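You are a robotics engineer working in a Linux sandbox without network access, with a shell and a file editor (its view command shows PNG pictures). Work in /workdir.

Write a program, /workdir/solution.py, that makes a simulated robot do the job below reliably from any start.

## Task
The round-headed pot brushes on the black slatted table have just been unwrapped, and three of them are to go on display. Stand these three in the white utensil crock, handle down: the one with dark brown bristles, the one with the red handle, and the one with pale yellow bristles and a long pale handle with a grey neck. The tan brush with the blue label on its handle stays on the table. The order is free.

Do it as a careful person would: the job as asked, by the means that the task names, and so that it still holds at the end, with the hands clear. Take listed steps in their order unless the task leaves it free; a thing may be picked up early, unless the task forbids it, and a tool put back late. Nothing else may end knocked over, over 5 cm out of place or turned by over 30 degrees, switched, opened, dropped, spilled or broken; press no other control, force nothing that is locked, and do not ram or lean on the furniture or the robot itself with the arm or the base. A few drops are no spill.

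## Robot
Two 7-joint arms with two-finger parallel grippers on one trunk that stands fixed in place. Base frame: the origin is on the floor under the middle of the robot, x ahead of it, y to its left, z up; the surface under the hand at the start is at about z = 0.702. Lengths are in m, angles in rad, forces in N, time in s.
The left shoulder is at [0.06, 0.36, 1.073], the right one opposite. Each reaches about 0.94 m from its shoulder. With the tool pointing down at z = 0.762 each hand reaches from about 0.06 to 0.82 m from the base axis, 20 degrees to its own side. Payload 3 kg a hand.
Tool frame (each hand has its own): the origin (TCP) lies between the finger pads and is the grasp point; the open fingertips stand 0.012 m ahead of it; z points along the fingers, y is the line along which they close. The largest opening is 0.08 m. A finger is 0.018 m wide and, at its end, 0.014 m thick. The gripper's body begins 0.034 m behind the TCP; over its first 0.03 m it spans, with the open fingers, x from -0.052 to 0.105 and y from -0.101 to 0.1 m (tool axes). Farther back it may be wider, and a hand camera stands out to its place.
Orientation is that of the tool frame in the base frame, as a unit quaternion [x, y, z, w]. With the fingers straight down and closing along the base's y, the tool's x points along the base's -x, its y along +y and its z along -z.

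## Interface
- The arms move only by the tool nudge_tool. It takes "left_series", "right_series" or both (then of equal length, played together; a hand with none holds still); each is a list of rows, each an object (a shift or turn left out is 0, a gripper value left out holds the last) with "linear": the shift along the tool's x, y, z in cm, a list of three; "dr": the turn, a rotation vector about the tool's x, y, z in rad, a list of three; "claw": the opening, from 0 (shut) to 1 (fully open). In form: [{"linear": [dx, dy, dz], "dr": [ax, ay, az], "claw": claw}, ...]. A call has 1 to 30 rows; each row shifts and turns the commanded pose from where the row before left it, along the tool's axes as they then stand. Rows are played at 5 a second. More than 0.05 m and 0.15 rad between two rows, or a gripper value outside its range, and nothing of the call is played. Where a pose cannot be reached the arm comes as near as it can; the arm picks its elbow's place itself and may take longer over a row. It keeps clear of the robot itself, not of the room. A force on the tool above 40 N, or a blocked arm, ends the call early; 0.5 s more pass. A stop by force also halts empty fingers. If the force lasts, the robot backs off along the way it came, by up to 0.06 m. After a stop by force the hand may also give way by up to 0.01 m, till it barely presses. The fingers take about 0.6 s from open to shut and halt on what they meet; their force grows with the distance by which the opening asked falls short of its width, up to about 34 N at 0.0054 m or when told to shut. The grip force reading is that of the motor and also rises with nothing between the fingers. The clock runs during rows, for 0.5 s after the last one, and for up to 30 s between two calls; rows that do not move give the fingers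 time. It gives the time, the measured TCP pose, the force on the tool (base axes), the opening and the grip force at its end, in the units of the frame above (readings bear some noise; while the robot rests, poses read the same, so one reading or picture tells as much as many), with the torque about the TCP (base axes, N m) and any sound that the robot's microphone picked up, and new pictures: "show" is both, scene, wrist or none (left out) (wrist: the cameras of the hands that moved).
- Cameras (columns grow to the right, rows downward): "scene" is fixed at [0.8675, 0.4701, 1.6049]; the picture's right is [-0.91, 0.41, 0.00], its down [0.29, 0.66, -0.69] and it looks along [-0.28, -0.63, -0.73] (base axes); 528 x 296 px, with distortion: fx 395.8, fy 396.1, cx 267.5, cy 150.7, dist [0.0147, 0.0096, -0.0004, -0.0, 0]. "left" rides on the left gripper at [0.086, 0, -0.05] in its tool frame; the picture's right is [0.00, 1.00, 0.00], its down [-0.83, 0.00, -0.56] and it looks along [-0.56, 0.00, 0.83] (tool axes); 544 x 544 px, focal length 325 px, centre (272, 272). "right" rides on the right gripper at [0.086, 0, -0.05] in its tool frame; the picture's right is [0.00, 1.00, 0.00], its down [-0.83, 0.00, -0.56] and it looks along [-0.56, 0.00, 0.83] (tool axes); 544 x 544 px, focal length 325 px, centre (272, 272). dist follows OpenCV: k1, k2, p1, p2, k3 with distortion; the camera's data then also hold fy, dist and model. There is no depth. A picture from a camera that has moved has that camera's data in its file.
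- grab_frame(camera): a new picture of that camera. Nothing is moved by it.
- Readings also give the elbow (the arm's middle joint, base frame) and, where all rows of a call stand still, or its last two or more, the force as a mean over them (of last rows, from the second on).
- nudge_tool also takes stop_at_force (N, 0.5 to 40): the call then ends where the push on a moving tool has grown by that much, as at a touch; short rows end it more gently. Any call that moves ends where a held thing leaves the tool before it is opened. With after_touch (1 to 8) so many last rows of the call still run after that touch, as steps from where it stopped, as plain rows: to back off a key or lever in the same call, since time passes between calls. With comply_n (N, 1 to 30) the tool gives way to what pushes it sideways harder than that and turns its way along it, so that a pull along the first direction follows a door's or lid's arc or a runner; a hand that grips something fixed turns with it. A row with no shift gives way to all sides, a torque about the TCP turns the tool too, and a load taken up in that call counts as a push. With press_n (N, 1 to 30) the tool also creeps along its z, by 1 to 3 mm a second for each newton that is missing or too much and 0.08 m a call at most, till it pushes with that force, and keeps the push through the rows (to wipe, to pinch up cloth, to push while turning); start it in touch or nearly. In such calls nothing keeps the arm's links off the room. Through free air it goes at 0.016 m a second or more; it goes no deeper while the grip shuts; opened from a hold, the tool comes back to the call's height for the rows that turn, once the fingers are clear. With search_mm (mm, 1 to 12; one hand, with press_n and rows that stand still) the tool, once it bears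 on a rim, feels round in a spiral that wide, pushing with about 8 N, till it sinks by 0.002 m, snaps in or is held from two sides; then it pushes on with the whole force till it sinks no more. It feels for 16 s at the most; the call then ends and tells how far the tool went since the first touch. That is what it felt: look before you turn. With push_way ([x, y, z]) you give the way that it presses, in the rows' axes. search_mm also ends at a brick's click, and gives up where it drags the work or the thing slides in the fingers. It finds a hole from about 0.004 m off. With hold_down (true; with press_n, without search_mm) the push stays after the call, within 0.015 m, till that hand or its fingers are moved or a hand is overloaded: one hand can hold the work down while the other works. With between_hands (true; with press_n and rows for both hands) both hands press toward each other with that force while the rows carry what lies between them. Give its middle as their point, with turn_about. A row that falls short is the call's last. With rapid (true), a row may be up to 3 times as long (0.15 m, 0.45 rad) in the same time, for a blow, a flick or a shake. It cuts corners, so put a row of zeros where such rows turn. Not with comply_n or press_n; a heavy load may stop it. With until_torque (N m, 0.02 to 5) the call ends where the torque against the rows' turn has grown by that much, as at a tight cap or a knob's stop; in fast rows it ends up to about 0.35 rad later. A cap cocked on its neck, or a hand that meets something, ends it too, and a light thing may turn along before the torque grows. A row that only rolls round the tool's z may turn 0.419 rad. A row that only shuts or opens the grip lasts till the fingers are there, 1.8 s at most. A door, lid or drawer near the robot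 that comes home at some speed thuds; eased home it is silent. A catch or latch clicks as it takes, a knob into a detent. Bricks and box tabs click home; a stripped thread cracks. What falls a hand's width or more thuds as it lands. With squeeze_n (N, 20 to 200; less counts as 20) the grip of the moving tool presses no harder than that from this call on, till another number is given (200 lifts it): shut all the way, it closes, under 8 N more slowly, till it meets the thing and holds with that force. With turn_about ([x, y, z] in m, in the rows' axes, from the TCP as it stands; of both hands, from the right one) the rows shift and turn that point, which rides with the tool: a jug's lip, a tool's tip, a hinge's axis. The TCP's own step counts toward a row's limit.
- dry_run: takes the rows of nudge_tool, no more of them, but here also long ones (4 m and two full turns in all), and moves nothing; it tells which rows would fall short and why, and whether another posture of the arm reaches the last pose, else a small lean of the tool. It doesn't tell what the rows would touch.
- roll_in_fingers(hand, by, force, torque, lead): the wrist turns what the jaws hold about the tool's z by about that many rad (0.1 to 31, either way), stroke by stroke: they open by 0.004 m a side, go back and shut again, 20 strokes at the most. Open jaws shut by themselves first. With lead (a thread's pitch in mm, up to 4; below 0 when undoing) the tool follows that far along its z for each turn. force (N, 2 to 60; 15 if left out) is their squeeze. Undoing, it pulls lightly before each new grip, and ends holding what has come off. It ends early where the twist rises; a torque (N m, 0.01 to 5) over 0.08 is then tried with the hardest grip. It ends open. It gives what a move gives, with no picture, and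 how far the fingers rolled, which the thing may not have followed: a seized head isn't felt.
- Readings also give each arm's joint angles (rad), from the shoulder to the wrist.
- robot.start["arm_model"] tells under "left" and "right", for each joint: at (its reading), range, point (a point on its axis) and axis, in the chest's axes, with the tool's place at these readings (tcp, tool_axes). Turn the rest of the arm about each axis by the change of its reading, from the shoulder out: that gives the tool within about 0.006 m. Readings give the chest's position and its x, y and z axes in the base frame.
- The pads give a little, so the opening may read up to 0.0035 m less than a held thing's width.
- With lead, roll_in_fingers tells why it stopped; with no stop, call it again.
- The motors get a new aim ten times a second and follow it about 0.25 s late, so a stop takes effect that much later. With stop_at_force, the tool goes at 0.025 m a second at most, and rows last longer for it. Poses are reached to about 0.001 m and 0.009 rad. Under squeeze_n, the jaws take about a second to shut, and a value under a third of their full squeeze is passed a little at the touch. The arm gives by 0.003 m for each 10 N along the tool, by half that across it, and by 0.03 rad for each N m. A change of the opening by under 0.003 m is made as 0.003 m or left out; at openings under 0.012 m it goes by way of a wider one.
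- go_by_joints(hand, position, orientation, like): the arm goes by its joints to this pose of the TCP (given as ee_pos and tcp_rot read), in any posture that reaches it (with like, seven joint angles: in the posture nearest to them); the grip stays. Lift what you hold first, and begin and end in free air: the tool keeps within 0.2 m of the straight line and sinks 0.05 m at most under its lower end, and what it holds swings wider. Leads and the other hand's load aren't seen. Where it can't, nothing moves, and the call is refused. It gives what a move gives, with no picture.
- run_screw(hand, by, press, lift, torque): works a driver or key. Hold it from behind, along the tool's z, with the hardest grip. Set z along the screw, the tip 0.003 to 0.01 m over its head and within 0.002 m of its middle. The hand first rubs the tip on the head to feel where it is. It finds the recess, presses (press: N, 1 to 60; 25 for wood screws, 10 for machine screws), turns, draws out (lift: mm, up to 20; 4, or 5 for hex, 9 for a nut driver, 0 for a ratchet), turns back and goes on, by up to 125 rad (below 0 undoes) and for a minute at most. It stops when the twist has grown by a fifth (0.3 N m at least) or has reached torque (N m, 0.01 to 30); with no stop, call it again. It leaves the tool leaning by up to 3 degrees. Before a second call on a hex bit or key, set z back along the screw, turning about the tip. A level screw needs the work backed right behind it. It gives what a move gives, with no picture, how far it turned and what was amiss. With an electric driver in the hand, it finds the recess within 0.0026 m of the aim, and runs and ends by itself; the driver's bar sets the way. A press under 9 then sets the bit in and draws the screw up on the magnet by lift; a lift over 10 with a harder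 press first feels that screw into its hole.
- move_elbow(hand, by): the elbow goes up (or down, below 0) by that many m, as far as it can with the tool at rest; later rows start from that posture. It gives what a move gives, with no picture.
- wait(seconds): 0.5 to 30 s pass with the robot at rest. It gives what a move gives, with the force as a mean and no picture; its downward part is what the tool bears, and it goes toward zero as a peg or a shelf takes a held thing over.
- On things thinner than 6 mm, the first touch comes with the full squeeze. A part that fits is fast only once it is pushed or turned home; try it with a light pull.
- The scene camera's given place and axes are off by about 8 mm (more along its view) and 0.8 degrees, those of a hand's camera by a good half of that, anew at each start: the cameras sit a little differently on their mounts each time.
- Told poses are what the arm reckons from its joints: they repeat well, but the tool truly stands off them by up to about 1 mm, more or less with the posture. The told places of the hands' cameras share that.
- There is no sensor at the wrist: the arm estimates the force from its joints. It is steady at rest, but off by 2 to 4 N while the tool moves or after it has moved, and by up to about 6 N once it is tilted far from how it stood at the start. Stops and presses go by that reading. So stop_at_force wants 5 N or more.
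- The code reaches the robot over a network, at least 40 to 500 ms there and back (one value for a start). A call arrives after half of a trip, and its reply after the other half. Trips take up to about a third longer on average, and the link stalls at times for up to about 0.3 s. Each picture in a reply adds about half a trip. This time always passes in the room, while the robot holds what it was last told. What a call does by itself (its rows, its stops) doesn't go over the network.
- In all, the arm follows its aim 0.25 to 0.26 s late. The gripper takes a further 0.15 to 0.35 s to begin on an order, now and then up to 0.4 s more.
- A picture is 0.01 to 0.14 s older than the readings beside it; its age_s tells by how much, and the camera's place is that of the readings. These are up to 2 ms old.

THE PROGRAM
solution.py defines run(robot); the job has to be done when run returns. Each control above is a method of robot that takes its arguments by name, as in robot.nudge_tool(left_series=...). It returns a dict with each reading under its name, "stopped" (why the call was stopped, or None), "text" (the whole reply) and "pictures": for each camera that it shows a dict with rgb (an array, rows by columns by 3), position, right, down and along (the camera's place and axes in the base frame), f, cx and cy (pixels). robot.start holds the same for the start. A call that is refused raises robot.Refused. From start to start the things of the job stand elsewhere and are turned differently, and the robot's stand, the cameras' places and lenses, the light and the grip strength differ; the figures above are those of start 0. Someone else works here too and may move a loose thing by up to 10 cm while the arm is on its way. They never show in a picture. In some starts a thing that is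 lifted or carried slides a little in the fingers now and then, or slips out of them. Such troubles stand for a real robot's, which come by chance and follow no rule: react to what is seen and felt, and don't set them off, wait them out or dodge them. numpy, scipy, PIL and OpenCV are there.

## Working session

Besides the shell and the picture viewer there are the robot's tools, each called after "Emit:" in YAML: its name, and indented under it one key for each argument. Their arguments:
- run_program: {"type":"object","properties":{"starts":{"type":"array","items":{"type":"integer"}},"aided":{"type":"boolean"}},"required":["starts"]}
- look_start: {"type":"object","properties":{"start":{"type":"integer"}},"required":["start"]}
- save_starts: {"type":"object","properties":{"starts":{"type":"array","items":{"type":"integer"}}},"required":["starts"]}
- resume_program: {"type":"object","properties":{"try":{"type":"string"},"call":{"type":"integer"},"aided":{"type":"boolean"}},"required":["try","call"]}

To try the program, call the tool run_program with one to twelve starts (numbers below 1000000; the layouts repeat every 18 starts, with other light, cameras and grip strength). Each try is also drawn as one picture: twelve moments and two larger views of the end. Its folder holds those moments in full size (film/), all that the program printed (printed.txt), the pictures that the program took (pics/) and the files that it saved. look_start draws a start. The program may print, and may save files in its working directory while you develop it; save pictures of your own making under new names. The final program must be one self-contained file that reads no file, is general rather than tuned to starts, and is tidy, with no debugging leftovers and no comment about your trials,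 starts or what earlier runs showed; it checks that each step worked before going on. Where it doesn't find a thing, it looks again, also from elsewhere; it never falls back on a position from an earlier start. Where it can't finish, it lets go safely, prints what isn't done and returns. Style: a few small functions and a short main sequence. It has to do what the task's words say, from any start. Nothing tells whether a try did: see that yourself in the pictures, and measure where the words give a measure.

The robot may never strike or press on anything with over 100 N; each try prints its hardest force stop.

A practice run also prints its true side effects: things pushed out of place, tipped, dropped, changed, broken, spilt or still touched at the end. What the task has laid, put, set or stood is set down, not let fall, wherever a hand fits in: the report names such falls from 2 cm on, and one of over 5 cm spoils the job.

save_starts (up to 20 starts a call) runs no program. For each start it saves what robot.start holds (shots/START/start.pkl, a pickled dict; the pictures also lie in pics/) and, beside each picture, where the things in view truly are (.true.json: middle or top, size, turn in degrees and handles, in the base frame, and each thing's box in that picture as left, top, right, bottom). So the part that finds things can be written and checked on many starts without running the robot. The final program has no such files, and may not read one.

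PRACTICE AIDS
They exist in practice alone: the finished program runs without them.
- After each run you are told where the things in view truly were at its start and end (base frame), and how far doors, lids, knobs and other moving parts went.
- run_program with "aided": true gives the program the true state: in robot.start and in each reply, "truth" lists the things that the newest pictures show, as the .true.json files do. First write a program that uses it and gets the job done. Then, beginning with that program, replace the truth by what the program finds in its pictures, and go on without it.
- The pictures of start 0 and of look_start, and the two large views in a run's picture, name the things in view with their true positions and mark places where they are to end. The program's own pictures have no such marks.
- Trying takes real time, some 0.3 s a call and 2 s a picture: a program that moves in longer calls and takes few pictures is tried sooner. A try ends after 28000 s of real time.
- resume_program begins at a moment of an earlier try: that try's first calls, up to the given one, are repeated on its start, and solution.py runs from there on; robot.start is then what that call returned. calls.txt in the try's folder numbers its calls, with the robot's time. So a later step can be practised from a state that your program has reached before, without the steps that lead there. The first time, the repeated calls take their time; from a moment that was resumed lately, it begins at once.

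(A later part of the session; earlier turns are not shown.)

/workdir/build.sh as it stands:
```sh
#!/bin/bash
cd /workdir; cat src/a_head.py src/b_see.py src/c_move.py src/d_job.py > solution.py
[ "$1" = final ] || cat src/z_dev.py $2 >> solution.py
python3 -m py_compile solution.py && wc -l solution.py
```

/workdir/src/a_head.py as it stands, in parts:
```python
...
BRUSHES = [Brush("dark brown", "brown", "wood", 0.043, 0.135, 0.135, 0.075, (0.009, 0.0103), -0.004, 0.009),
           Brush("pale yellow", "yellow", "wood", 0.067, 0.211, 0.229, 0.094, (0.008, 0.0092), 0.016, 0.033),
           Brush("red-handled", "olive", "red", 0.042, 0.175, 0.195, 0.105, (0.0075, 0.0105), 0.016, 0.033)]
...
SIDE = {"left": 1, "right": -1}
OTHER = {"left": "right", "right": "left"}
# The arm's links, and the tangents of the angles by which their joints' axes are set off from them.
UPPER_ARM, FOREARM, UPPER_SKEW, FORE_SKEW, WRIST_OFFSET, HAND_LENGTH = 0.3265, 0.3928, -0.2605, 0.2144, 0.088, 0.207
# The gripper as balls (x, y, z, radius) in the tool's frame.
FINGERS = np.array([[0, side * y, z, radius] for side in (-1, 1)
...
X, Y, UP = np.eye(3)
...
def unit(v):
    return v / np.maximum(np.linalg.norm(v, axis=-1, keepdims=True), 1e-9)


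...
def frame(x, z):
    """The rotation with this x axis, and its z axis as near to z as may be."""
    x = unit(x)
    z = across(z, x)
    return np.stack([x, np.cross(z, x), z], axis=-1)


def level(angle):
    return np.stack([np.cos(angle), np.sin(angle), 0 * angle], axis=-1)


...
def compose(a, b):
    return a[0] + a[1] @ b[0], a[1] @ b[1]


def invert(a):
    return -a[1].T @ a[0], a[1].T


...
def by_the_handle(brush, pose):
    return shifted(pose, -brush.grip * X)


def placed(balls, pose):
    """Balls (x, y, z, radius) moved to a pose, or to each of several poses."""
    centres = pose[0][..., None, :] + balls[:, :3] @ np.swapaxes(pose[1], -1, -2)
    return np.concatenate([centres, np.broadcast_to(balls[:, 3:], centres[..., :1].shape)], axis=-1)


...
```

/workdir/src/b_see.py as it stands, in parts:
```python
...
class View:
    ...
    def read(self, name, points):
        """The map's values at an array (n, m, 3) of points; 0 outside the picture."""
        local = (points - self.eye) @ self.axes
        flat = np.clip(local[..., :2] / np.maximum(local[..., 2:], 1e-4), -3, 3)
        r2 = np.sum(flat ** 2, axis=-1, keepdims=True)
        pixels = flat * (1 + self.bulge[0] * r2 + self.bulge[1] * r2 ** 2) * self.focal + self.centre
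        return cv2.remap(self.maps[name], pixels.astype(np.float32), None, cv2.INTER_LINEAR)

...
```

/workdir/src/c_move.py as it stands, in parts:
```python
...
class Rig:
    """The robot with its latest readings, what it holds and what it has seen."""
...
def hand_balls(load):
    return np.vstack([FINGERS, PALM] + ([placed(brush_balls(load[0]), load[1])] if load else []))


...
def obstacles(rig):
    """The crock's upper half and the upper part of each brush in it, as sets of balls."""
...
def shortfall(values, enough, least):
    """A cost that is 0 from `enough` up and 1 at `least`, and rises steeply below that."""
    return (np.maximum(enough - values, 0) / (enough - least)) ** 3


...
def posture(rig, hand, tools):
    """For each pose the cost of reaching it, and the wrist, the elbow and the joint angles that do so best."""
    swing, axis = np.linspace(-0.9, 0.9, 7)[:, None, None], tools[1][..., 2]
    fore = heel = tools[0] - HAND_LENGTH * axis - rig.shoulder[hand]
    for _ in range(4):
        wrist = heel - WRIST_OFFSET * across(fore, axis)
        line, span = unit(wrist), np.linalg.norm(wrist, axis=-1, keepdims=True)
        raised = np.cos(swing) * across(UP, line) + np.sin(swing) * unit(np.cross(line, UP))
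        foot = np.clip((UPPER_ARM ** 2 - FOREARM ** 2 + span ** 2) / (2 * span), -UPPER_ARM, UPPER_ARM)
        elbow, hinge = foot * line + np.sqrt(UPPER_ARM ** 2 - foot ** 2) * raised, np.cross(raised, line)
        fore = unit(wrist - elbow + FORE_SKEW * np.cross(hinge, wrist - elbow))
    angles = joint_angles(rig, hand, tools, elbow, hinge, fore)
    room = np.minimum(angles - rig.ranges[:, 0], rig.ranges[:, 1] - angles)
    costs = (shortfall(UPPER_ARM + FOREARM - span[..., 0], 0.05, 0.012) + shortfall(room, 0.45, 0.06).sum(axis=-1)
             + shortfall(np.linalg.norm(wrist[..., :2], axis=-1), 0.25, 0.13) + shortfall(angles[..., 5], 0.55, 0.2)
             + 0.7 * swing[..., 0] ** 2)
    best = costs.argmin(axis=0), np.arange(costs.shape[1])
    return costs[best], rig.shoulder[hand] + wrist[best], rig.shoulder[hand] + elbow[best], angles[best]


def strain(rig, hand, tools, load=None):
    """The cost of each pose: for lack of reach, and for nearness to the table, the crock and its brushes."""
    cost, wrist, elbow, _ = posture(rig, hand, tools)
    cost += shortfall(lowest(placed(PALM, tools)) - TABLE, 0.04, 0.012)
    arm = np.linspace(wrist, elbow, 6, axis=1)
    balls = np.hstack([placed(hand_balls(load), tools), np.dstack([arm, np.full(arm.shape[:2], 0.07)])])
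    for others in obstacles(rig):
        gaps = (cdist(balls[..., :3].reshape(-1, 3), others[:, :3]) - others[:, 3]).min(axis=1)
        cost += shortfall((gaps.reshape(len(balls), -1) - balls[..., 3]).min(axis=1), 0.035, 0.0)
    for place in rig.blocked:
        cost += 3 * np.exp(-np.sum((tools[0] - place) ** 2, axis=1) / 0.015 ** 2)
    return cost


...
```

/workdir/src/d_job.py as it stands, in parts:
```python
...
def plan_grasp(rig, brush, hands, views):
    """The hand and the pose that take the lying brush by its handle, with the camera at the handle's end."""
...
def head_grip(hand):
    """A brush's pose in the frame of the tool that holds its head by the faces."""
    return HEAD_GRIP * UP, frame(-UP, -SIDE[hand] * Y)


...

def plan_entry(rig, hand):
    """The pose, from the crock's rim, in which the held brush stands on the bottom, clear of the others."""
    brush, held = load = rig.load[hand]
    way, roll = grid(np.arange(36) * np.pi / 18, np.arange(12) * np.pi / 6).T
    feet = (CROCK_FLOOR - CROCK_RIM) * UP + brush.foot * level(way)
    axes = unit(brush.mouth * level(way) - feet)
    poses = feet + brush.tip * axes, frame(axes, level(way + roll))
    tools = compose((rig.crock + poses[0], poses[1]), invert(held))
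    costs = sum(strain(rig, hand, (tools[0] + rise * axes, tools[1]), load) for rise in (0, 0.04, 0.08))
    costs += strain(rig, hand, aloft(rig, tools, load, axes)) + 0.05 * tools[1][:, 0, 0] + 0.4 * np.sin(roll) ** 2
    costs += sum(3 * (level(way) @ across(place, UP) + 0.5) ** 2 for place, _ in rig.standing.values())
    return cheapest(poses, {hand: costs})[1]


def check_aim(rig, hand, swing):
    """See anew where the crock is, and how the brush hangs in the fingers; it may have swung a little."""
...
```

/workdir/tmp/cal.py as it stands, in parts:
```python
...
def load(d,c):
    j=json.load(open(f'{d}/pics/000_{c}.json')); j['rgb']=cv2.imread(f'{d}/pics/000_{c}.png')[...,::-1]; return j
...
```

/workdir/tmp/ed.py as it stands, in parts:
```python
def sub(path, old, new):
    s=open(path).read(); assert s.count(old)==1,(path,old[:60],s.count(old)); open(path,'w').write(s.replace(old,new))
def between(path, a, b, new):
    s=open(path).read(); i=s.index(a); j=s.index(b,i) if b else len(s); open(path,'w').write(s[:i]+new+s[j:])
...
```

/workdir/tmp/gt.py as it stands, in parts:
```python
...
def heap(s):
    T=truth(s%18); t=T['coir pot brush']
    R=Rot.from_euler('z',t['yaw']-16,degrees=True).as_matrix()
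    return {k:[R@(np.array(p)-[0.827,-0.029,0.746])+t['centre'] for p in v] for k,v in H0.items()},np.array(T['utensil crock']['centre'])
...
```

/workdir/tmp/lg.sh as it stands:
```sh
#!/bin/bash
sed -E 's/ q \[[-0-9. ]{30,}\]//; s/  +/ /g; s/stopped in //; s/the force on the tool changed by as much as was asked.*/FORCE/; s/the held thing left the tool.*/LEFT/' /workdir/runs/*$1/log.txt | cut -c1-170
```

```bash
cd /workdir && cat tmp/gt.py; cat tmp/ed.py; python3 - <<'E'
import sys;sys.path.insert(0,'/workdir/tmp')
import gt,numpy as np
np.set_printoptions(precision=2,suppress=True)
for s in range(18):
    H,c=gt.heap(s); print(s,np.array(c[:2]),{k:(v[0][:2],v[1][:2]) for k,v in H.items() if k in('red',)})
E
```

```text
import json,pickle,numpy as np,cv2
from scipy.spatial.transform import Rotation as Rot
def unit(v): return v/np.linalg.norm(v)
H0={'coir':([0.7514,-0.0524,0.7212],[0.8778,-0.0138,0.7555]),'nylon':([0.6881,-0.1089,0.7142],[0.8912,-0.0991,0.7604]),
'red':([0.7147,-0.0855,0.7128],[0.878,-0.022,0.719]),'sisal':([0.7108,-0.1311,0.7157],[0.886,-0.104,0.727])}
def truth(s):
    T={}
    for c in ['scene','left','right']:
        for t in json.load(open(f'/workdir/shots/{s}/pics/000_{c}.true.json'))['things']: T[t['name']]=t
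    return T
def heap(s):
    T=truth(s%18); t=T['coir pot brush']
    R=Rot.from_euler('z',t['yaw']-16,degrees=True).as_matrix()
    return {k:[R@(np.array(p)-[0.827,-0.029,0.746])+t['centre'] for p in v] for k,v in H0.items()},np.array(T['utensil crock']['centre'])
def proj(p,X):
    d=np.asarray(X)-p['position'];z=d@p['along'];x=d@p['right']/z;y=d@p['down']/z
    if 'dist' in p:
        r=x*x+y*y;k=1+p['dist'][0]*r+p['dist'][1]*r*r;x=x*k;y=y*k
    return np.stack([p['cx']+p['f']*x,p['cy']+p.get('fy',p['f'])*y],-1)
def sub(path, old, new):
    s=open(path).read(); assert s.count(old)==1,(path,old[:60],s.count(old)); open(path,'w').write(s.replace(old,new))
def between(path, a, b, new):
    s=open(path).read(); i=s.index(a); j=s.index(b,i) if b else len(s); open(path,'w').write(s[:i]+new+s[j:])
A,B,C,D,Z=['/workdir/src/'+f for f in ('a_head.py','b_see.py','c_move.py','d_job.py','z_dev.py')]
0 [ 0.48 -0.05] {'red': (array([ 0.71, -0.09]), array([ 0.88, -0.02]))}
1 [ 0.38 -0.28] {'red': (array([ 0.71, -0.04]), array([0.88, 0.03]))}
2 [ 0.69 -0.19] {'red': (array([0.74, 0.01]), array([0.67, 0.18]))}
3 [ 0.42 -0.15] {'red': (array([ 0.71, -0.04]), array([0.88, 0.03]))}
4 [ 0.54 -0.09] {'red': (array([ 0.71, -0.04]), array([0.88, 0.03]))}
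5 [0.53 0.03] {'red': (array([0.6 , 0.48]), array([0.67, 0.64]))}
6 [ 0.34 -0.08] {'red': (array([ 0.66, -0.04]), array([0.83, 0.03]))}
7 [ 0.37 -0.29] {'red': (array([0.66, 0.01]), array([0.83, 0.08]))}
8 [ 0.39 -0.11] {'red': (array([ 0.71, -0.09]), array([ 0.88, -0.02]))}
9 [ 0.38 -0.22] {'red': (array([ 0.71, -0.04]), array([0.88, 0.03]))}
10 [ 0.32 -0.11] {'red': (array([0.66, 0.01]), array([0.83, 0.08]))}
11 [ 0.48 -0.03] {'red': (array([ 0.71, -0.04]), array([0.88, 0.03]))}
12 [ 0.43 -0.04] {'red': (array([0.66, 0.01]), array([0.83, 0.08]))}
13 [0.44 0.01] {'red': (array([ 0.66, -0.04]), array([0.83, 0.03]))}
14 [ 0.34 -0.22] {'red': (array([ 0.71, -0.04]), array([0.88, 0.03]))}
15 [ 0.29 -0.17] {'red': (array([0.66, 0.11]), array([0.83, 0.18]))}
16 [ 0.41 -0.14] {'red': (array([ 0.71, -0.04]), array([0.88, 0.03]))}
17 [ 0.43 -0.13] {'red': (array([ 0.71, -0.09]), array([ 0.88, -0.02]))}
```

View /workdir/runs/016_start724/film/10_385s.png

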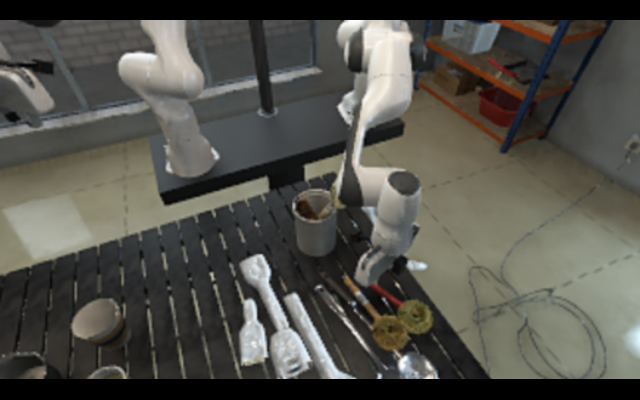

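```bash
cd /workdir && grep -n "forearm\|held up" runs/016_start724/log.txt | cut -c1-330; grep -n "^12[01] \|^13[67] \|^15[2-6] " runs/016_start724/log.txt | cut -c1-250; tmp/lg.sh 016_start724 | grep -A14 "== lower_into" | head -60
```

```text
147:89 nudge l t200 [ 0.761 -0.005  0.818] w 0.0356 F [1.2, 1.2, 0.7] q [0.47 1.   0.   1.24 0.1  0.71 0.78]  STOP stopped in row 7 (left hand): the arm was blocked (forearm on something outside); the comm 
148:!! SETBACK in pick_up the hand was held up
177:105 nudge l t244 [ 0.766 -0.003  0.816] w 0.0356 F [1.1, 2.2, -0.3] q [ 0.47  1.01 -0.    1.21  0.1   0.72  0.78]  STOP stopped in row 7 (left hand): the arm was blocked (forearm on something outside); the comm 
178:!! SETBACK in pick_up the hand was held up
208:!! SETBACK in pick_up the hand was held up
238:!! SETBACK in pick_up the hand was held up
206:120 go_by l t279 [0.729 0.035 1.042] w 0.0356 F [0.3, 2.7, 0.3] q [ 0.46  0.55 -0.03  1.41  0.11  1.01  0.76] dlike 0.03  
207:121 nudge l t291 [ 0.766 -0.002  0.782] w 0.0356 F [2.0, 2.0, 1.2] q [ 0.47  1.1  -0.01  1.15  0.11  0.72  0.76]   
236:136 go_by l t326 [0.72  0.    1.038] w 0.0356 F [1.9, 2.6, 1.6] q [ 0.52  0.6  -0.01  1.34 -0.05  1.06  0.89] dlike 0.01  
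237:137 nudge l t338 [ 0.765 -0.01   0.788] w 0.0356 F [0.1, 1.9, 1.1] q [ 0.5   1.1  -0.01  1.12 -0.04  0.75  0.89]   
266:152 go_by l t374 [0.728 0.035 1.041] w 0.0356 F [1.1, 2.4, 1.6] q [ 0.46  0.54 -0.02  1.42  0.1   1.    0.76] dlike 0.02  
267:153 nudge l t385 [ 0.762 -0.003  0.774] w 0.0356 F [0.9, 2.3, 2.0] q [ 0.47  1.1  -0.    1.16  0.11  0.71  0.76]   
268:154 pic 40 left
271:155 nudge l t389 [ 0.771 -0.009  0.724] w 0.0356 F [1.9, 2.3, 3.2] q [0.47 1.28 0.   0.96 0.1  0.74 0.77]   
272:156 nudge l t391 [ 0.77  -0.01   0.723] w 0.0184 F [2.3, 2.6, 2.9] q [ 0.47  1.28 -0.    0.96  0.1   0.73  0.77]   
== lower_into_crock right
 plan right [-0.001 0.007 -0.016] z [-0.173 0.981 -0.086] x [-0.015 0.084 0.996] {'right': 0.66}
32 go_by r t66 [ 0.535 -0.065 1.056] w 0.0328 F [-1.0, -1.7, 0.7] dlike 0.01 
** DROP 3
33 nudge r t69 [ 0.534 -0.066 1.056] w 0.0556 F [-0.9, -1.6, 1.1] 
34 nudge r t71 [ 0.534 -0.066 1.056] w 0.0 F [-1.0, -1.6, 1.1] 
!! SETBACK in lower_into_crock it slipped out of the fingers
== clear_hands
35 nudge r t73 [ 0.534 -0.066 1.056] w 0.0452 F [-0.8, -1.6, 1.1] 
36 nudge r t75 [ 0.533 -0.057 1.156] w 0.0452 F [0.6, 0.9, 1.5] 
37 go_by r t78 [ 0.329 -0.63 1.153] w 0.0452 F [0.7, 0.3, 2.5] dlike 0.02 
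== survey
 plan left [ 0.496 -0.091 1.12 ] z [ 0. 0. -1.] x [-1. 0. 0.] {'left': -0.1, 'right': -0.1}
38 go_by l t82 [ 0.496 -0.091 1.12 ] w 0.0448 F [0.3, 2.2, 1.1] dlike 0.03 
39 pic 9 left
--
== lower_into_crock left
 plan left [0.014 0.039 0.077] z [-0.34 -0.934 0.112] x [0.038 0.105 0.994] {'left': 1.82}
68 go_by l t146 [ 0.562 -0.026 1.177] w 0.0328 F [1.8, -0.3, -1.0] dlike 0.01 
69 pic 17 left
 fit pale yellow q [0.97 0.64 0.81] [ 0.562 -0.028 1.156] [0.031 0.105 0.994] [-0.344 -0.932 0.11 ] ERR [-3 1 1]
 crock q 0.71 [ 0.538 -0.091 0.862] ERR [-3. -1.]
70 nudge l t151 [ 0.559 -0.036 1.093] w 0.0328 F [1.2, 2.0, 0.6] 
71 pic 18 left
 fit pale yellow q [0.98 0.31 0.64] [ 0.557 -0.038 1.073] [0.042 0.103 0.994] [-0.351 -0.93 0.111] ERR [-3 3 1]
 crock q 0.65 [ 0.538 -0.09 0.862] ERR [-3. -0.]
72 nudge l t157 [ 0.554 -0.047 0.983] w 0.0328 F [1.7, 0.9, 1.6] 
73 nudge l t161 [ 0.554 -0.051 0.956] w 0.0328 F [-0.2, 1.4, 1.6] STOP row 12 (left hand): FORCE
74 nudge l t162 [ 0.554 -0.05 0.956] w 0.0456 F [-0.3, 1.5, 1.7] 
75 nudge l t164 [ 0.553 -0.051 1.076] w 0.0456 F [0.8, 2.4, -0.4] 
== survey
--
== lower_into_crock right
** CROCK BELIEF
 plan right [-0.036 0.013 0.043] z [-0.979 -0.178 -0.097] x [-0.105 0.038 0.994] {'right': 5.28}
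171 go_by r t424 [ 0.544 -0.123 1.237] w 0.0328 F [0.0, -0.8, 1.0] dlike 0.06 
172 pic 43 right
 fit red-handled q [0.92 0.58 0.75] [ 0.545 -0.125 1.218] [-0.1 0.028 0.995] [-0.979 -0.179 -0.094] ERR [-3 0 2]
 crock q 0.62 [ 0.541 -0.089 0.862] ERR [-6. -3.]
== survey
 plan right [ 0.522 -0.289 1.237] z [ 0. 0. -1.] x [-1. 0. 0.] {'right': 0.81}
173 go_by r t428 [ 0.522 -0.289 1.237] w 0.0328 F [-0.2, 0.3, 1.5] dlike 0.01 
174 pic 44 right
 crock q 0.73 [ 0.544 -0.081 0.862] ERR [-3. 5.]
 standing pale yellow q 0.69 [ 0.538 -0.027 0.931] [0.013 0.173 0.985] [-0.644 0.755 -0.124] ERR [16 3 18]
 standing dark brown q 0.77 [ 0.547 -0.098 0.84 ] [ 0.007 -0.044 0.999] [0.132 0.99 0.043] ERR [-2 13 6]
!! SETBACK in lower_into_crock the crock is no longer where it was
== lower_into_crock right
 plan right [0.037 0.007 0.043] z [-0.979 -0.173 0.112] x [0.11 0.019 0.994] {'right': 7.45}
175 go_by r t433 [ 0.619 -0.066 1.235] w 0.0328 F [0.4, -1.8, 0.7] dlike 0.02 
176 pic 45 right
 fit red-handled q [0.86 0.58 0.72] [ 0.615 -0.067 1.217] [0.109 0.018 0.994] [-0.977 -0.184 0.11 ] ERR [-3 1 2]
 crock q 0.75 [ 0.541 -0.089 0.862] ERR [-6. -3.]
177 nudge r t442 [ 0.596 -0.079 1.058] w 0.0328 F [0.1, 0.8, 0.6] 
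178 pic 46 right
 fit red-handled q [0.94 0.41 0.68] [ 0.593 -0.082 1.043] [0.109 0.018 0.994] [-0.978 -0.179 0.111] ERR [ 1 -1 3]
 crock q 0.66 [ 0.544 -0.086 0.862] ERR [-3. -0.]
179 nudge r t448 [ 0.587 -0.075 0.944] w 0.0324 F [-0.1, 1.7, 2.1] 
180 nudge r t451 [ 0.584 -0.076 0.921] w 0.0328 F [0.4, 0.8, 1.2] STOP row 10 (right hand): FORCE
181 nudge r t453 [ 0.584 -0.076 0.921] w 0.0456 F [0.4, 0.7, 1.3] 
```

```bash
cd /workdir && python3 - <<'E'
import cv2,glob,numpy as np
fs=sorted(glob.glob('runs/016_start724/film/*.png'))
ims=[cv2.imread(f) for f in (fs[0],fs[1],fs[2],fs[3],fs[4],fs[5])]
cv2.imwrite('tmp/m.png',np.vstack([np.hstack(ims[i:i+2]) for i in (0,2,4)]))
E
```

```text
(no output)
```

View /workdir/tmp/m.png

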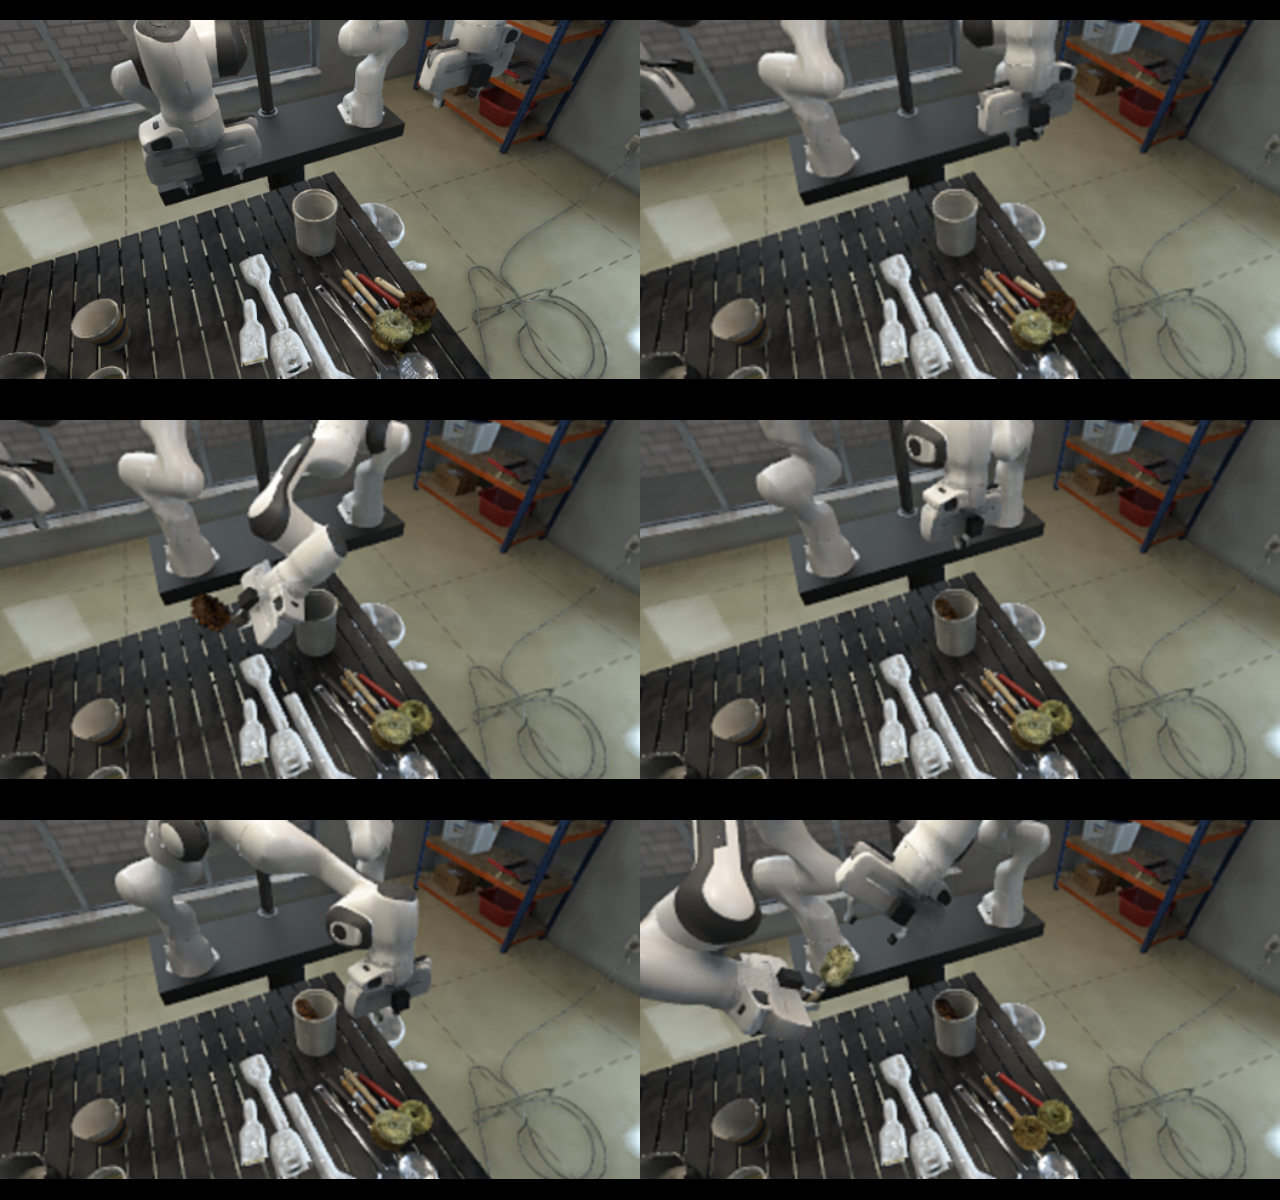

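```bash
cd /workdir/tmp && cp -r ../src ../tmp/src_bak17 && python3 - <<'E'
from ed import *
sub(C,'''    """For each pose the cost of reaching it, and the wrist, the elbow and the joint angles that do so best."""''',
'''    """For each pose the cost of reaching it, and the forearm's balls and the joint angles that do so best."""''')
sub(C,'''    return costs[best], rig.shoulder[hand] + wrist[best], rig.shoulder[hand] + elbow[best], angles[best]
''','''    bracket = wrist - SIDE[hand] * WRIST_BRACKET * unit(np.cross(fore, axis))
    forearm = rig.shoulder[hand] + np.hstack([np.linspace(end[best], elbow[best], 6, axis=1) for end in (wrist, bracket)])
    return costs[best], np.dstack([forearm, np.full(forearm.shape[:2], 0.055)]), angles[best]
''')
sub(C,'''    cost, wrist, elbow, _ = posture(rig, hand, tools)
''','''    cost, forearm, _ = posture(rig, hand, tools)
''')
sub(C,'''    arm = np.linspace(wrist, elbow, 6, axis=1)
    balls = np.hstack([placed(hand_balls(load), tools), np.dstack([arm, np.full(arm.shape[:2], 0.07)])])
''','''    balls = np.hstack([placed(hand_balls(load), tools), forearm])
''')
sub(A,'''UPPER_ARM, FOREARM, UPPER_SKEW, FORE_SKEW, WRIST_OFFSET, HAND_LENGTH = 0.3265, 0.3928, -0.2605, 0.2144, 0.088, 0.207
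''','''UPPER_ARM, FOREARM, UPPER_SKEW, FORE_SKEW = 0.3265, 0.3928, -0.2605, 0.2144
WRIST_OFFSET, WRIST_BRACKET, HAND_LENGTH = 0.088, 0.09, 0.207
''')
E
cat > t17.py <<'E'
import sys,pickle;sys.path.insert(0,'/workdir/tmp')
import gt
exec(''.join(open('/workdir/src/'+f).read() for f in ('a_head.py','b_see.py','c_move.py','d_job.py')))
np.set_printoptions(precision=2,suppress=True,linewidth=200)
class R: pass
_ch=cheapest
def cheapest(p,c):
    r=_ch(p,c);COST.append(f'{r[0][0]}{c[r[0]].min():.1f}');return r
clutter=lambda v,t:0
def gap(rig,tool,load):
    b=placed(hand_balls(load),tool);return [int(1000*(cdist(b[:,:3],o[:,:3])-o[:,3]-b[:,3:]).min()) for o in obstacles(rig)]
def agap(rig,h,tool):
    b=posture(rig,h,(tool[0][None],tool[1][None]))[1][0];return min(int(1000*(cdist(b[:,:3],o[:,:3])-o[:,3]-b[:,3:]).min()) for o in obstacles(rig))
if __name__=='__main__':
  for s in map(int,sys.argv[1:]) if sys.argv[1:] else range(18):
   r=R();r.start=pickle.load(open(f'/workdir/shots/{s}/start.pkl','rb'));rig=Rig(r);H,c=gt.heap(s);rig.crock=np.r_[c[:2],.862];oo=f'{s:2d}'
   for forced in [None,0,60,120,180,240,300]:
    o='';rig.standing={};rig.offered=set()
    for b,k in zip(BRUSHES,['coir','nylon','red']):
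        COST=[];rig.load={}
        rig.lying[b]=H[k][1]-.006*unit(H[k][1]-H[k][0]),frame(H[k][1]-H[k][0],UP)
        h,g=plan_grasp(rig,b,SIDE,[]);rig.load={h:(b,compose(invert(g),rig.lying[b]))};ag=agap(rig,h,g)
        t=OTHER[h];rig.load={t:(b,head_grip(t))}
        p,ax=plan_entry(rig,t);way=unit(p*[1,1,0]);T=compose((rig.crock+p,ax),invert(head_grip(t)))
        G=np.min([gap(rig,(T[0]+x*ax[:,0],T[1]),rig.load[t]) for x in np.arange(0,.2,.01)],0)
        if k=='coir' and forced is not None: way=level(np.radians(forced))
        rig.offered.add(b)
        lean={'coir':.17,'nylon':.36,'red':.36}[k];u=unit(UP+lean*way);rig.standing[b]=(-0.151*UP-(0 if k=='coir' else .008)*way+b.tip*u,frame(u,way))
        if forced is None: oo+=' | '+' '.join(COST)+f' a{ag} {G} {np.degrees(np.arctan2(way[1],way[0])):4.0f}'
    oo+=f' {h[0]}{ag}'
   print(oo)
E
python3 t17.py; python3 - <<'E'
import sys;sys.path.insert(0,'/workdir/tmp')
from t17 import *
r=R();r.start=pickle.load(open(f'/workdir/shots/4/start.pkl','rb'));rig=Rig(r);rig.crock=np.array([.54,-.09,.862])
b=BRUSHES[1]
for head,x,z,tool in [([0.572,-0.03,0.926],[0.146,0.287,0.947],[0.279,0.906,-0.318],[0.766,-0.003,0.816]),([0.561,-0.022,0.907],[0.124,0.49,0.863],[0.118,0.856,-0.503],[0.762,-0.003,0.774]),([0.561,-0.022,0.907],[0.124,0.49,0.863],[0.118,0.856,-0.503],[0.771,-0.009,0.724])]:
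    rig.standing={b:(np.array(head)-rig.crock,frame(np.array(x),np.array(z)))}
    print(agap(rig,'left',(np.array(tool),frame(np.array([-0.928,-0.366,-0.065]),np.array([0.123,-0.139,-0.983])))))
E
```

```text
 0 | r0.1 l0.7 a42 [6] -100 | r0.0 l1.5 a56 [12 17]  110 | r0.1 l3.8 a47 [ 9  3 14]   10 r47 r33 r-5 r9 r3 r47 r32
 1 | l0.8 r1.5 a246 [6]   10 | l1.2 r3.9 a194 [12  7]  130 | l1.2 r5.1 a216 [ 9  7 29] -110 l216 l214 l216 l214 l184 l185 l187
 2 | l1.5 r0.7 a189 [6]   80 | l1.7 r1.5 a88 [12 17]  -70 | l3.6 r3.8 a188 [ 9  3 14] -170 l188 l151 l188 l188 l188 l148 l150
 3 | r0.4 l0.7 a71 [6]  -80 | r0.1 l1.5 a89 [12 17]   70 | l1.1 r4.1 a57 [ 8  2 15]  160 l57 r49 r51 r44 l57 r26 l61
 4 | r0.5 l0.7 a18 [6]  100 | r0.6 l1.6 a22 [11 14] -120 | l2.0 r3.0 a15 [ 9  7 14]  -20 l15 l15 l15 l11 l6 l-17 l3
 5 | l0.1 r0.7 a363 [6]  100 | l0.1 r1.5 a316 [12 17] -110 | l0.3 r4.1 a321 [ 8  2 15]  -20 l321 l296 l321 l321 l321 l282 l282
 6 | r0.0 l0.7 a106 [6] -100 | r0.0 l1.5 a110 [12 17]  110 | r0.0 l3.8 a110 [ 9  3 14]   10 r110 r102 r56 r74 r33 r99 r77
 7 | l0.4 r1.9 a277 [6]   10 | l0.1 r4.7 a230 [12  7]  130 | l0.1 r6.0 a259 [ 9  7 29] -110 l259 l252 l259 l255 l220 l224 l222
 8 | r0.1 l0.7 a90 [6] -100 | r0.0 l1.5 a105 [12 17]  110 | r0.1 l3.8 a92 [ 9  3 14]   10 r92 r78 r33 r48 r18 r82 r60
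 9 | r0.4 l0.7 a110 [6]   80 | r0.7 l1.6 a121 [12 14] -140 | l1.2 r3.1 a175 [ 9  7 14]  -40 l175 l175 l175 l148 l137 l151 l140
10 | l0.1 r0.9 a192 [6]   50 | r0.0 l1.5 a128 [12 17] -100 | l0.0 r4.9 a186 [ 9  3 14]  160 l186 l186 l186 l186 l127 l151 l135
11 | r0.5 l0.7 a22 [6] -100 | r0.0 l1.5 a47 [12 17]  110 | r0.4 l3.8 a39 [ 9  3 14]   10 r39 r21 l27 l31 r-2 r39 r17
12 | l0.0 r0.7 a61 [6]   80 | l0.0 r1.5 a46 [12 17]  -70 | l0.0 r3.8 a69 [ 9  3 14] -170 l69 l69 l69 l69 l42 l28 l19
13 | l0.0 r0.7 a43 [6]   80 | r0.0 l1.5 a47 [12 17]  -70 | l0.4 r3.8 a17 [ 9  3 14] -170 l17 r51 l22 l35 r-8 r61 r56
14 | r0.4 l0.7 a123 [6]   80 | r0.3 l1.6 a137 [12 17] -130 | l1.3 r4.3 a205 [ 9  3 14]  -30 l205 l205 l205 l182 l161 l179 l166
15 | l0.5 r2.3 a296 [6]   40 | l0.2 r5.5 a255 [12  3]  -70 | l0.2 r6.9 a287 [ 9  3 27]  150 l287 l284 l287 l270 l236 l236 l241
16 | r0.4 l0.7 a73 [6]  -80 | r0.0 l1.5 a92 [12 17]   70 | l1.1 r4.2 a58 [ 8  2 15]  160 l58 r52 r39 r42 l57 r36 r14
17 | r0.1 l0.7 a77 [6]  -80 | r0.0 l1.5 a79 [12 17]   70 | r0.8 l3.8 a11 [ 9  3 14]  170 r11 r58 r66 r33 r-2 r40 r19
4
-9
-34
```

```bash
cd /workdir/tmp && python3 - <<'E'
from ed import *
sub(D,'''def plan_entry(rig, hand):''','''def hindrance(rig, heads):
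    """The cost of a brush's head at each of these places, for barring both forearms' way to the brushes left."""
    left = [brush for brush in rig.lying if brush not in rig.offered]
    tools = np.array([by_the_handle(brush, rig.lying[brush])[0] for brush in left[:1]]), frame(-X, -UP)[None]
    return np.min([shortfall(cdist(heads, posture(rig, hand, tools)[1][0, :, :3]).min(axis=1), 0.16, 0.1)
                   + strain(rig, hand, tools) for hand in SIDE], axis=0)


def plan_entry(rig, hand):''')
between(D,'def hindrance','def plan_entry','''def hindrance(rig, heads, heap):
    """The cost of a brush's head at each of these places, for barring both forearms' way to the heap."""
    tools = heap[None], frame(-X, -UP)[None]
    return np.min([shortfall(cdist(heads, posture(rig, hand, tools)[1][0, :, :3]).min(axis=1), 0.16, 0.11)
                   + strain(rig, hand, tools) for hand in SIDE], axis=0)


''')
sub(D,'''    return cheapest(poses, {hand: costs})[1]


def check_aim''','''    if len(rig.standing) < len(BRUSHES) - 1:
        costs += hindrance(rig, rig.crock + poses[0] * [2, 2, 1], by_the_handle(brush, rig.lying[brush])[0])
    return cheapest(poses, {hand: costs})[1]


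def check_aim''')
E
python3 t17.py
```

```text
 0 | r0.1 l5.7 a42 [6]  100 | r0.0 l2.5 a56 [12 10] -130 | r0.2 l3.1 a24 [ 9  7 22]  -20 r24 r41 r47 r11 r14 r47 r32
 1 | l0.8 r9.0 a246 [6]   10 | l1.2 r6.6 a194 [12  7] -110 | l1.2 r4.7 a216 [ 9  7 29]  130 l216 l216 l216 l216 l216 l195 l198
 2 | l1.5 r0.7 a189 [6]   80 | l1.7 r1.5 a88 [12 17]  -70 | l3.6 r3.8 a188 [ 9  3 14] -170 l188 l151 l188 l188 l188 l148 l150
 3 | r0.4 l8.2 a71 [6] -100 | r0.1 l4.0 a89 [11 14]  120 | r0.9 l3.0 a37 [ 9  7 14]   20 r37 r48 r52 r46 l57 r31 r54
 4 | r0.5 l8.3 a18 [6]  -80 | r0.6 l5.3 a22 [12 17]  130 | l3.2 r3.8 a5 [ 9  3 14]   30 l5 l11 l15 l11 l4 l-17 l15
 5 | l0.1 r0.7 a363 [6]  100 | l0.1 r1.5 a316 [12 17] -110 | l0.3 r4.1 a321 [ 8  2 15]  -20 l321 l296 l321 l321 l321 l282 l282
 6 | r0.0 l1.1 a106 [6] -100 | r0.0 l1.5 a110 [12 17]  110 | r0.0 l3.8 a110 [ 9  3 14]   10 r110 r102 r56 r74 r33 r99 r77
 7 | l0.4 r1.9 a277 [6]   10 | l0.1 r5.0 a230 [12  7]  130 | l0.1 r6.0 a259 [ 9  7 29] -110 l259 l252 l259 l255 l220 l224 l222
 8 | r0.1 l5.7 a90 [6] -100 | r0.0 l2.1 a105 [12 17]  110 | r0.1 l3.8 a92 [ 9  3 14]   10 r92 r78 r91 r48 r18 r82 r60
 9 | r0.4 l8.3 a110 [6] -100 | r0.7 l4.3 a127 [11 14]  120 | l1.2 r3.0 a170 [ 9  7 14]   20 l170 l175 l175 l175 l137 l160 l175
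10 | l0.1 r1.0 a192 [6]   50 | r0.0 l1.9 a128 [12 17] -100 | l0.0 r4.9 a186 [ 9  3 14]  160 l186 l186 l186 l186 l127 l151 l135
11 | r0.5 l8.2 a22 [6] -100 | r0.0 l3.8 a47 [12 17]  110 | r0.4 l3.8 a39 [ 9  3 14]   10 r39 r31 r34 r12 r-6 r39 r17
12 | l0.0 r0.7 a61 [6]   80 | l0.0 r2.0 a46 [12 14] -140 | l0.0 r3.0 a69 [ 9  7 14]  -40 l69 l69 l69 l69 l53 l28 l21
13 | l0.0 r1.1 a43 [6]   80 | r0.0 l1.6 a47 [12 17] -130 | r0.0 l3.8 a40 [ 9  3 14]  -30 r40 r51 r61 l35 r21 r61 r56
14 | r0.4 l8.2 a123 [6] -100 | r0.3 l3.9 a141 [12 17]  110 | l1.3 r4.0 a189 [ 9  3 14]   10 l189 l205 l205 l205 l162 l179 l205
15 | l0.5 r2.3 a296 [6]   40 | l0.2 r5.5 a255 [12  3]  -70 | l0.2 r6.9 a287 [ 9  3 27]  150 l287 l284 l287 l270 l236 l236 l241
16 | r0.4 l8.2 a73 [6] -100 | r0.0 l3.8 a92 [12 17]  110 | r0.6 l3.8 a42 [ 9  3 14]   10 r42 r60 r59 r47 l56 r36 r65
17 | r0.1 l5.8 a77 [6]  100 | r0.0 l2.4 a79 [11 14] -120 | r0.4 l4.9 a47 [ 9  3 22]  -10 r47 r62 r66 r33 r12 r40 r19
```

```bash
cd /workdir/tmp && python3 - <<'E'
from ed import *
between(D,'def hindrance','def plan_entry','')
between(D,'    if len(rig.standing) < len(BRUSHES) - 1:','    return cheapest(poses, {hand: costs})[1]\n\n\ndef check_aim','''    if len(rig.standing) == 1:
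        heap = (rig.lying[brush][0] - rig.crock) * [1, 1, 0]
        costs += shortfall(np.linalg.norm(heap - 0.075 * level(way), axis=1), 0.55, 0.4)
''')
E
python3 t17.py
```

```text
 0 | r0.1 l0.7 a42 [6] -100 | r0.0 l1.8 a56 [11 14]  120 | r0.1 l3.0 a47 [ 9  7 14]   20 r47 r41 r47 r9 r14 r47 r45
 1 | l0.8 r1.5 a246 [6]   10 | l1.2 r3.9 a194 [12  7]  130 | l1.2 r5.1 a216 [ 9  7 29] -110 l216 l214 l216 l214 l216 l185 l187
 2 | l1.5 r0.7 a189 [6]   80 | l1.7 r1.9 a88 [12 17]  -70 | l3.6 r3.8 a188 [ 9  3 14] -170 l188 l188 l188 l188 l188 l149 l169
 3 | r0.4 l0.7 a71 [6]  -80 | r0.1 l1.6 a89 [12 17]  130 | r0.9 l3.8 a43 [ 9  3 14]   30 r43 r49 r51 r44 l57 r26 r58
 4 | r0.5 l0.7 a18 [6]  100 | r0.6 l2.7 a22 [12 10] -130 | l2.0 r2.5 a15 [ 9  7 22]  -20 l15 l15 l15 l11 l4 l-8 l11
 5 | l0.1 r0.7 a363 [6]  100 | l0.1 r1.5 a316 [12 17] -110 | l0.3 r4.1 a321 [ 8  2 15]  -20 l321 l296 l321 l321 l321 l282 l282
 6 | r0.0 l0.7 a106 [6] -100 | r0.0 l1.6 a110 [12 17]  110 | r0.0 l3.8 a110 [ 9  3 14]   10 r110 r102 r115 r74 r32 r99 r88
 7 | l0.4 r1.9 a277 [6]   10 | l0.1 r4.7 a230 [12  7]  130 | l0.1 r6.0 a259 [ 9  7 29] -110 l259 l252 l259 l255 l259 l224 l222
 8 | r0.1 l0.7 a90 [6] -100 | r0.0 l1.6 a105 [12 17]  110 | r0.1 l3.8 a92 [ 9  3 14]   10 r92 r78 r91 r48 r18 r82 r71
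 9 | r0.4 l0.7 a110 [6]   80 | r0.7 l1.6 a121 [12 14] -140 | l1.2 r3.1 a175 [ 9  7 14]  -40 l175 l175 l175 l175 l137 l151 l145
10 | l0.1 r0.9 a192 [6]   50 | r0.0 l1.5 a128 [12 17] -100 | l0.0 r4.9 a186 [ 9  3 14]  160 l186 l186 l186 l186 l172 l151 l142
11 | r0.5 l0.7 a22 [6] -100 | r0.0 l1.9 a47 [11 14]  120 | r0.4 l3.0 a39 [ 9  7 14]   20 r39 r31 r34 l31 r-6 r39 r37
12 | l0.0 r0.7 a61 [6]   80 | l0.0 r1.7 a46 [12 14] -140 | l0.0 r3.0 a69 [ 9  7 14]  -40 l69 l69 l69 l69 l53 l28 l69
13 | l0.0 r0.7 a43 [6]   80 | r0.0 l1.8 a47 [12 14] -140 | r0.0 l3.0 a51 [ 9  7 14]  -40 r51 r57 r61 r19 r21 r61 r59
14 | r0.4 l0.7 a123 [6]   80 | r0.3 l1.6 a137 [12 17] -130 | l1.3 r4.3 a205 [ 9  3 14]  -30 l205 l205 l205 l182 l161 l179 l166
15 | l0.5 r2.3 a296 [6]   40 | l0.2 r5.5 a255 [12  3]  -70 | l0.2 r6.9 a287 [ 9  3 27]  150 l287 l284 l287 l270 l236 l236 l241
16 | r0.4 l0.7 a73 [6]  -80 | r0.0 l1.6 a92 [12 17]  130 | r0.6 l3.8 a55 [ 9  3 14]   30 r55 r52 r57 r42 r13 r36 r68
17 | r0.1 l0.7 a77 [6]  -80 | r0.0 l1.6 a79 [12 17]  130 | r0.4 l3.8 a69 [ 9  3 14]   30 r69 r58 r66 r33 r3 r40 r72
```

```bash
cd /workdir/tmp && python3 - <<'E'
from ed import *
sub(D,'''    if len(rig.standing) == 1:
        heap =''','''    if len(rig.standing) == 1:      # the second brush leans away from the heap, out of the arms' way to the third
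        heap =''')
sub(C,'''    forearm = rig.shoulder[hand] + np.hstack([np.linspace(end[best], elbow[best], 6, axis=1) for end in (wrist, bracket)])
    return costs[best], np.dstack([forearm, np.full(forearm.shape[:2], 0.055)]), angles[best]
''','''    forearm = np.hstack([np.linspace(end[best], elbow[best], 6, axis=1) for end in (wrist, bracket)])
    return costs[best], np.dstack([rig.shoulder[hand] + forearm, np.full(forearm.shape[:2], 0.055)]), angles[best]
''')
E
cd .. && ./build.sh final && awk 'length>120' solution.py; python3 -m pyflakes solution.py 2>/dev/null; grep -n "open(\|pickle\|truth" solution.py; cd tmp; python3 t17.py 4 17
```

```text
790 solution.py
 4 | r0.5 l0.7 a18 [6]  100 | r0.6 l2.7 a22 [12 10] -130 | l2.0 r2.5 a15 [ 9  7 22]  -20 l15 l15 l15 l11 l4 l-8 l11
17 | r0.1 l0.7 a77 [6]  -80 | r0.0 l1.6 a79 [12 17]  130 | r0.4 l3.8 a69 [ 9  3 14]   30 r69 r58 r66 r33 r3 r40 r72
```

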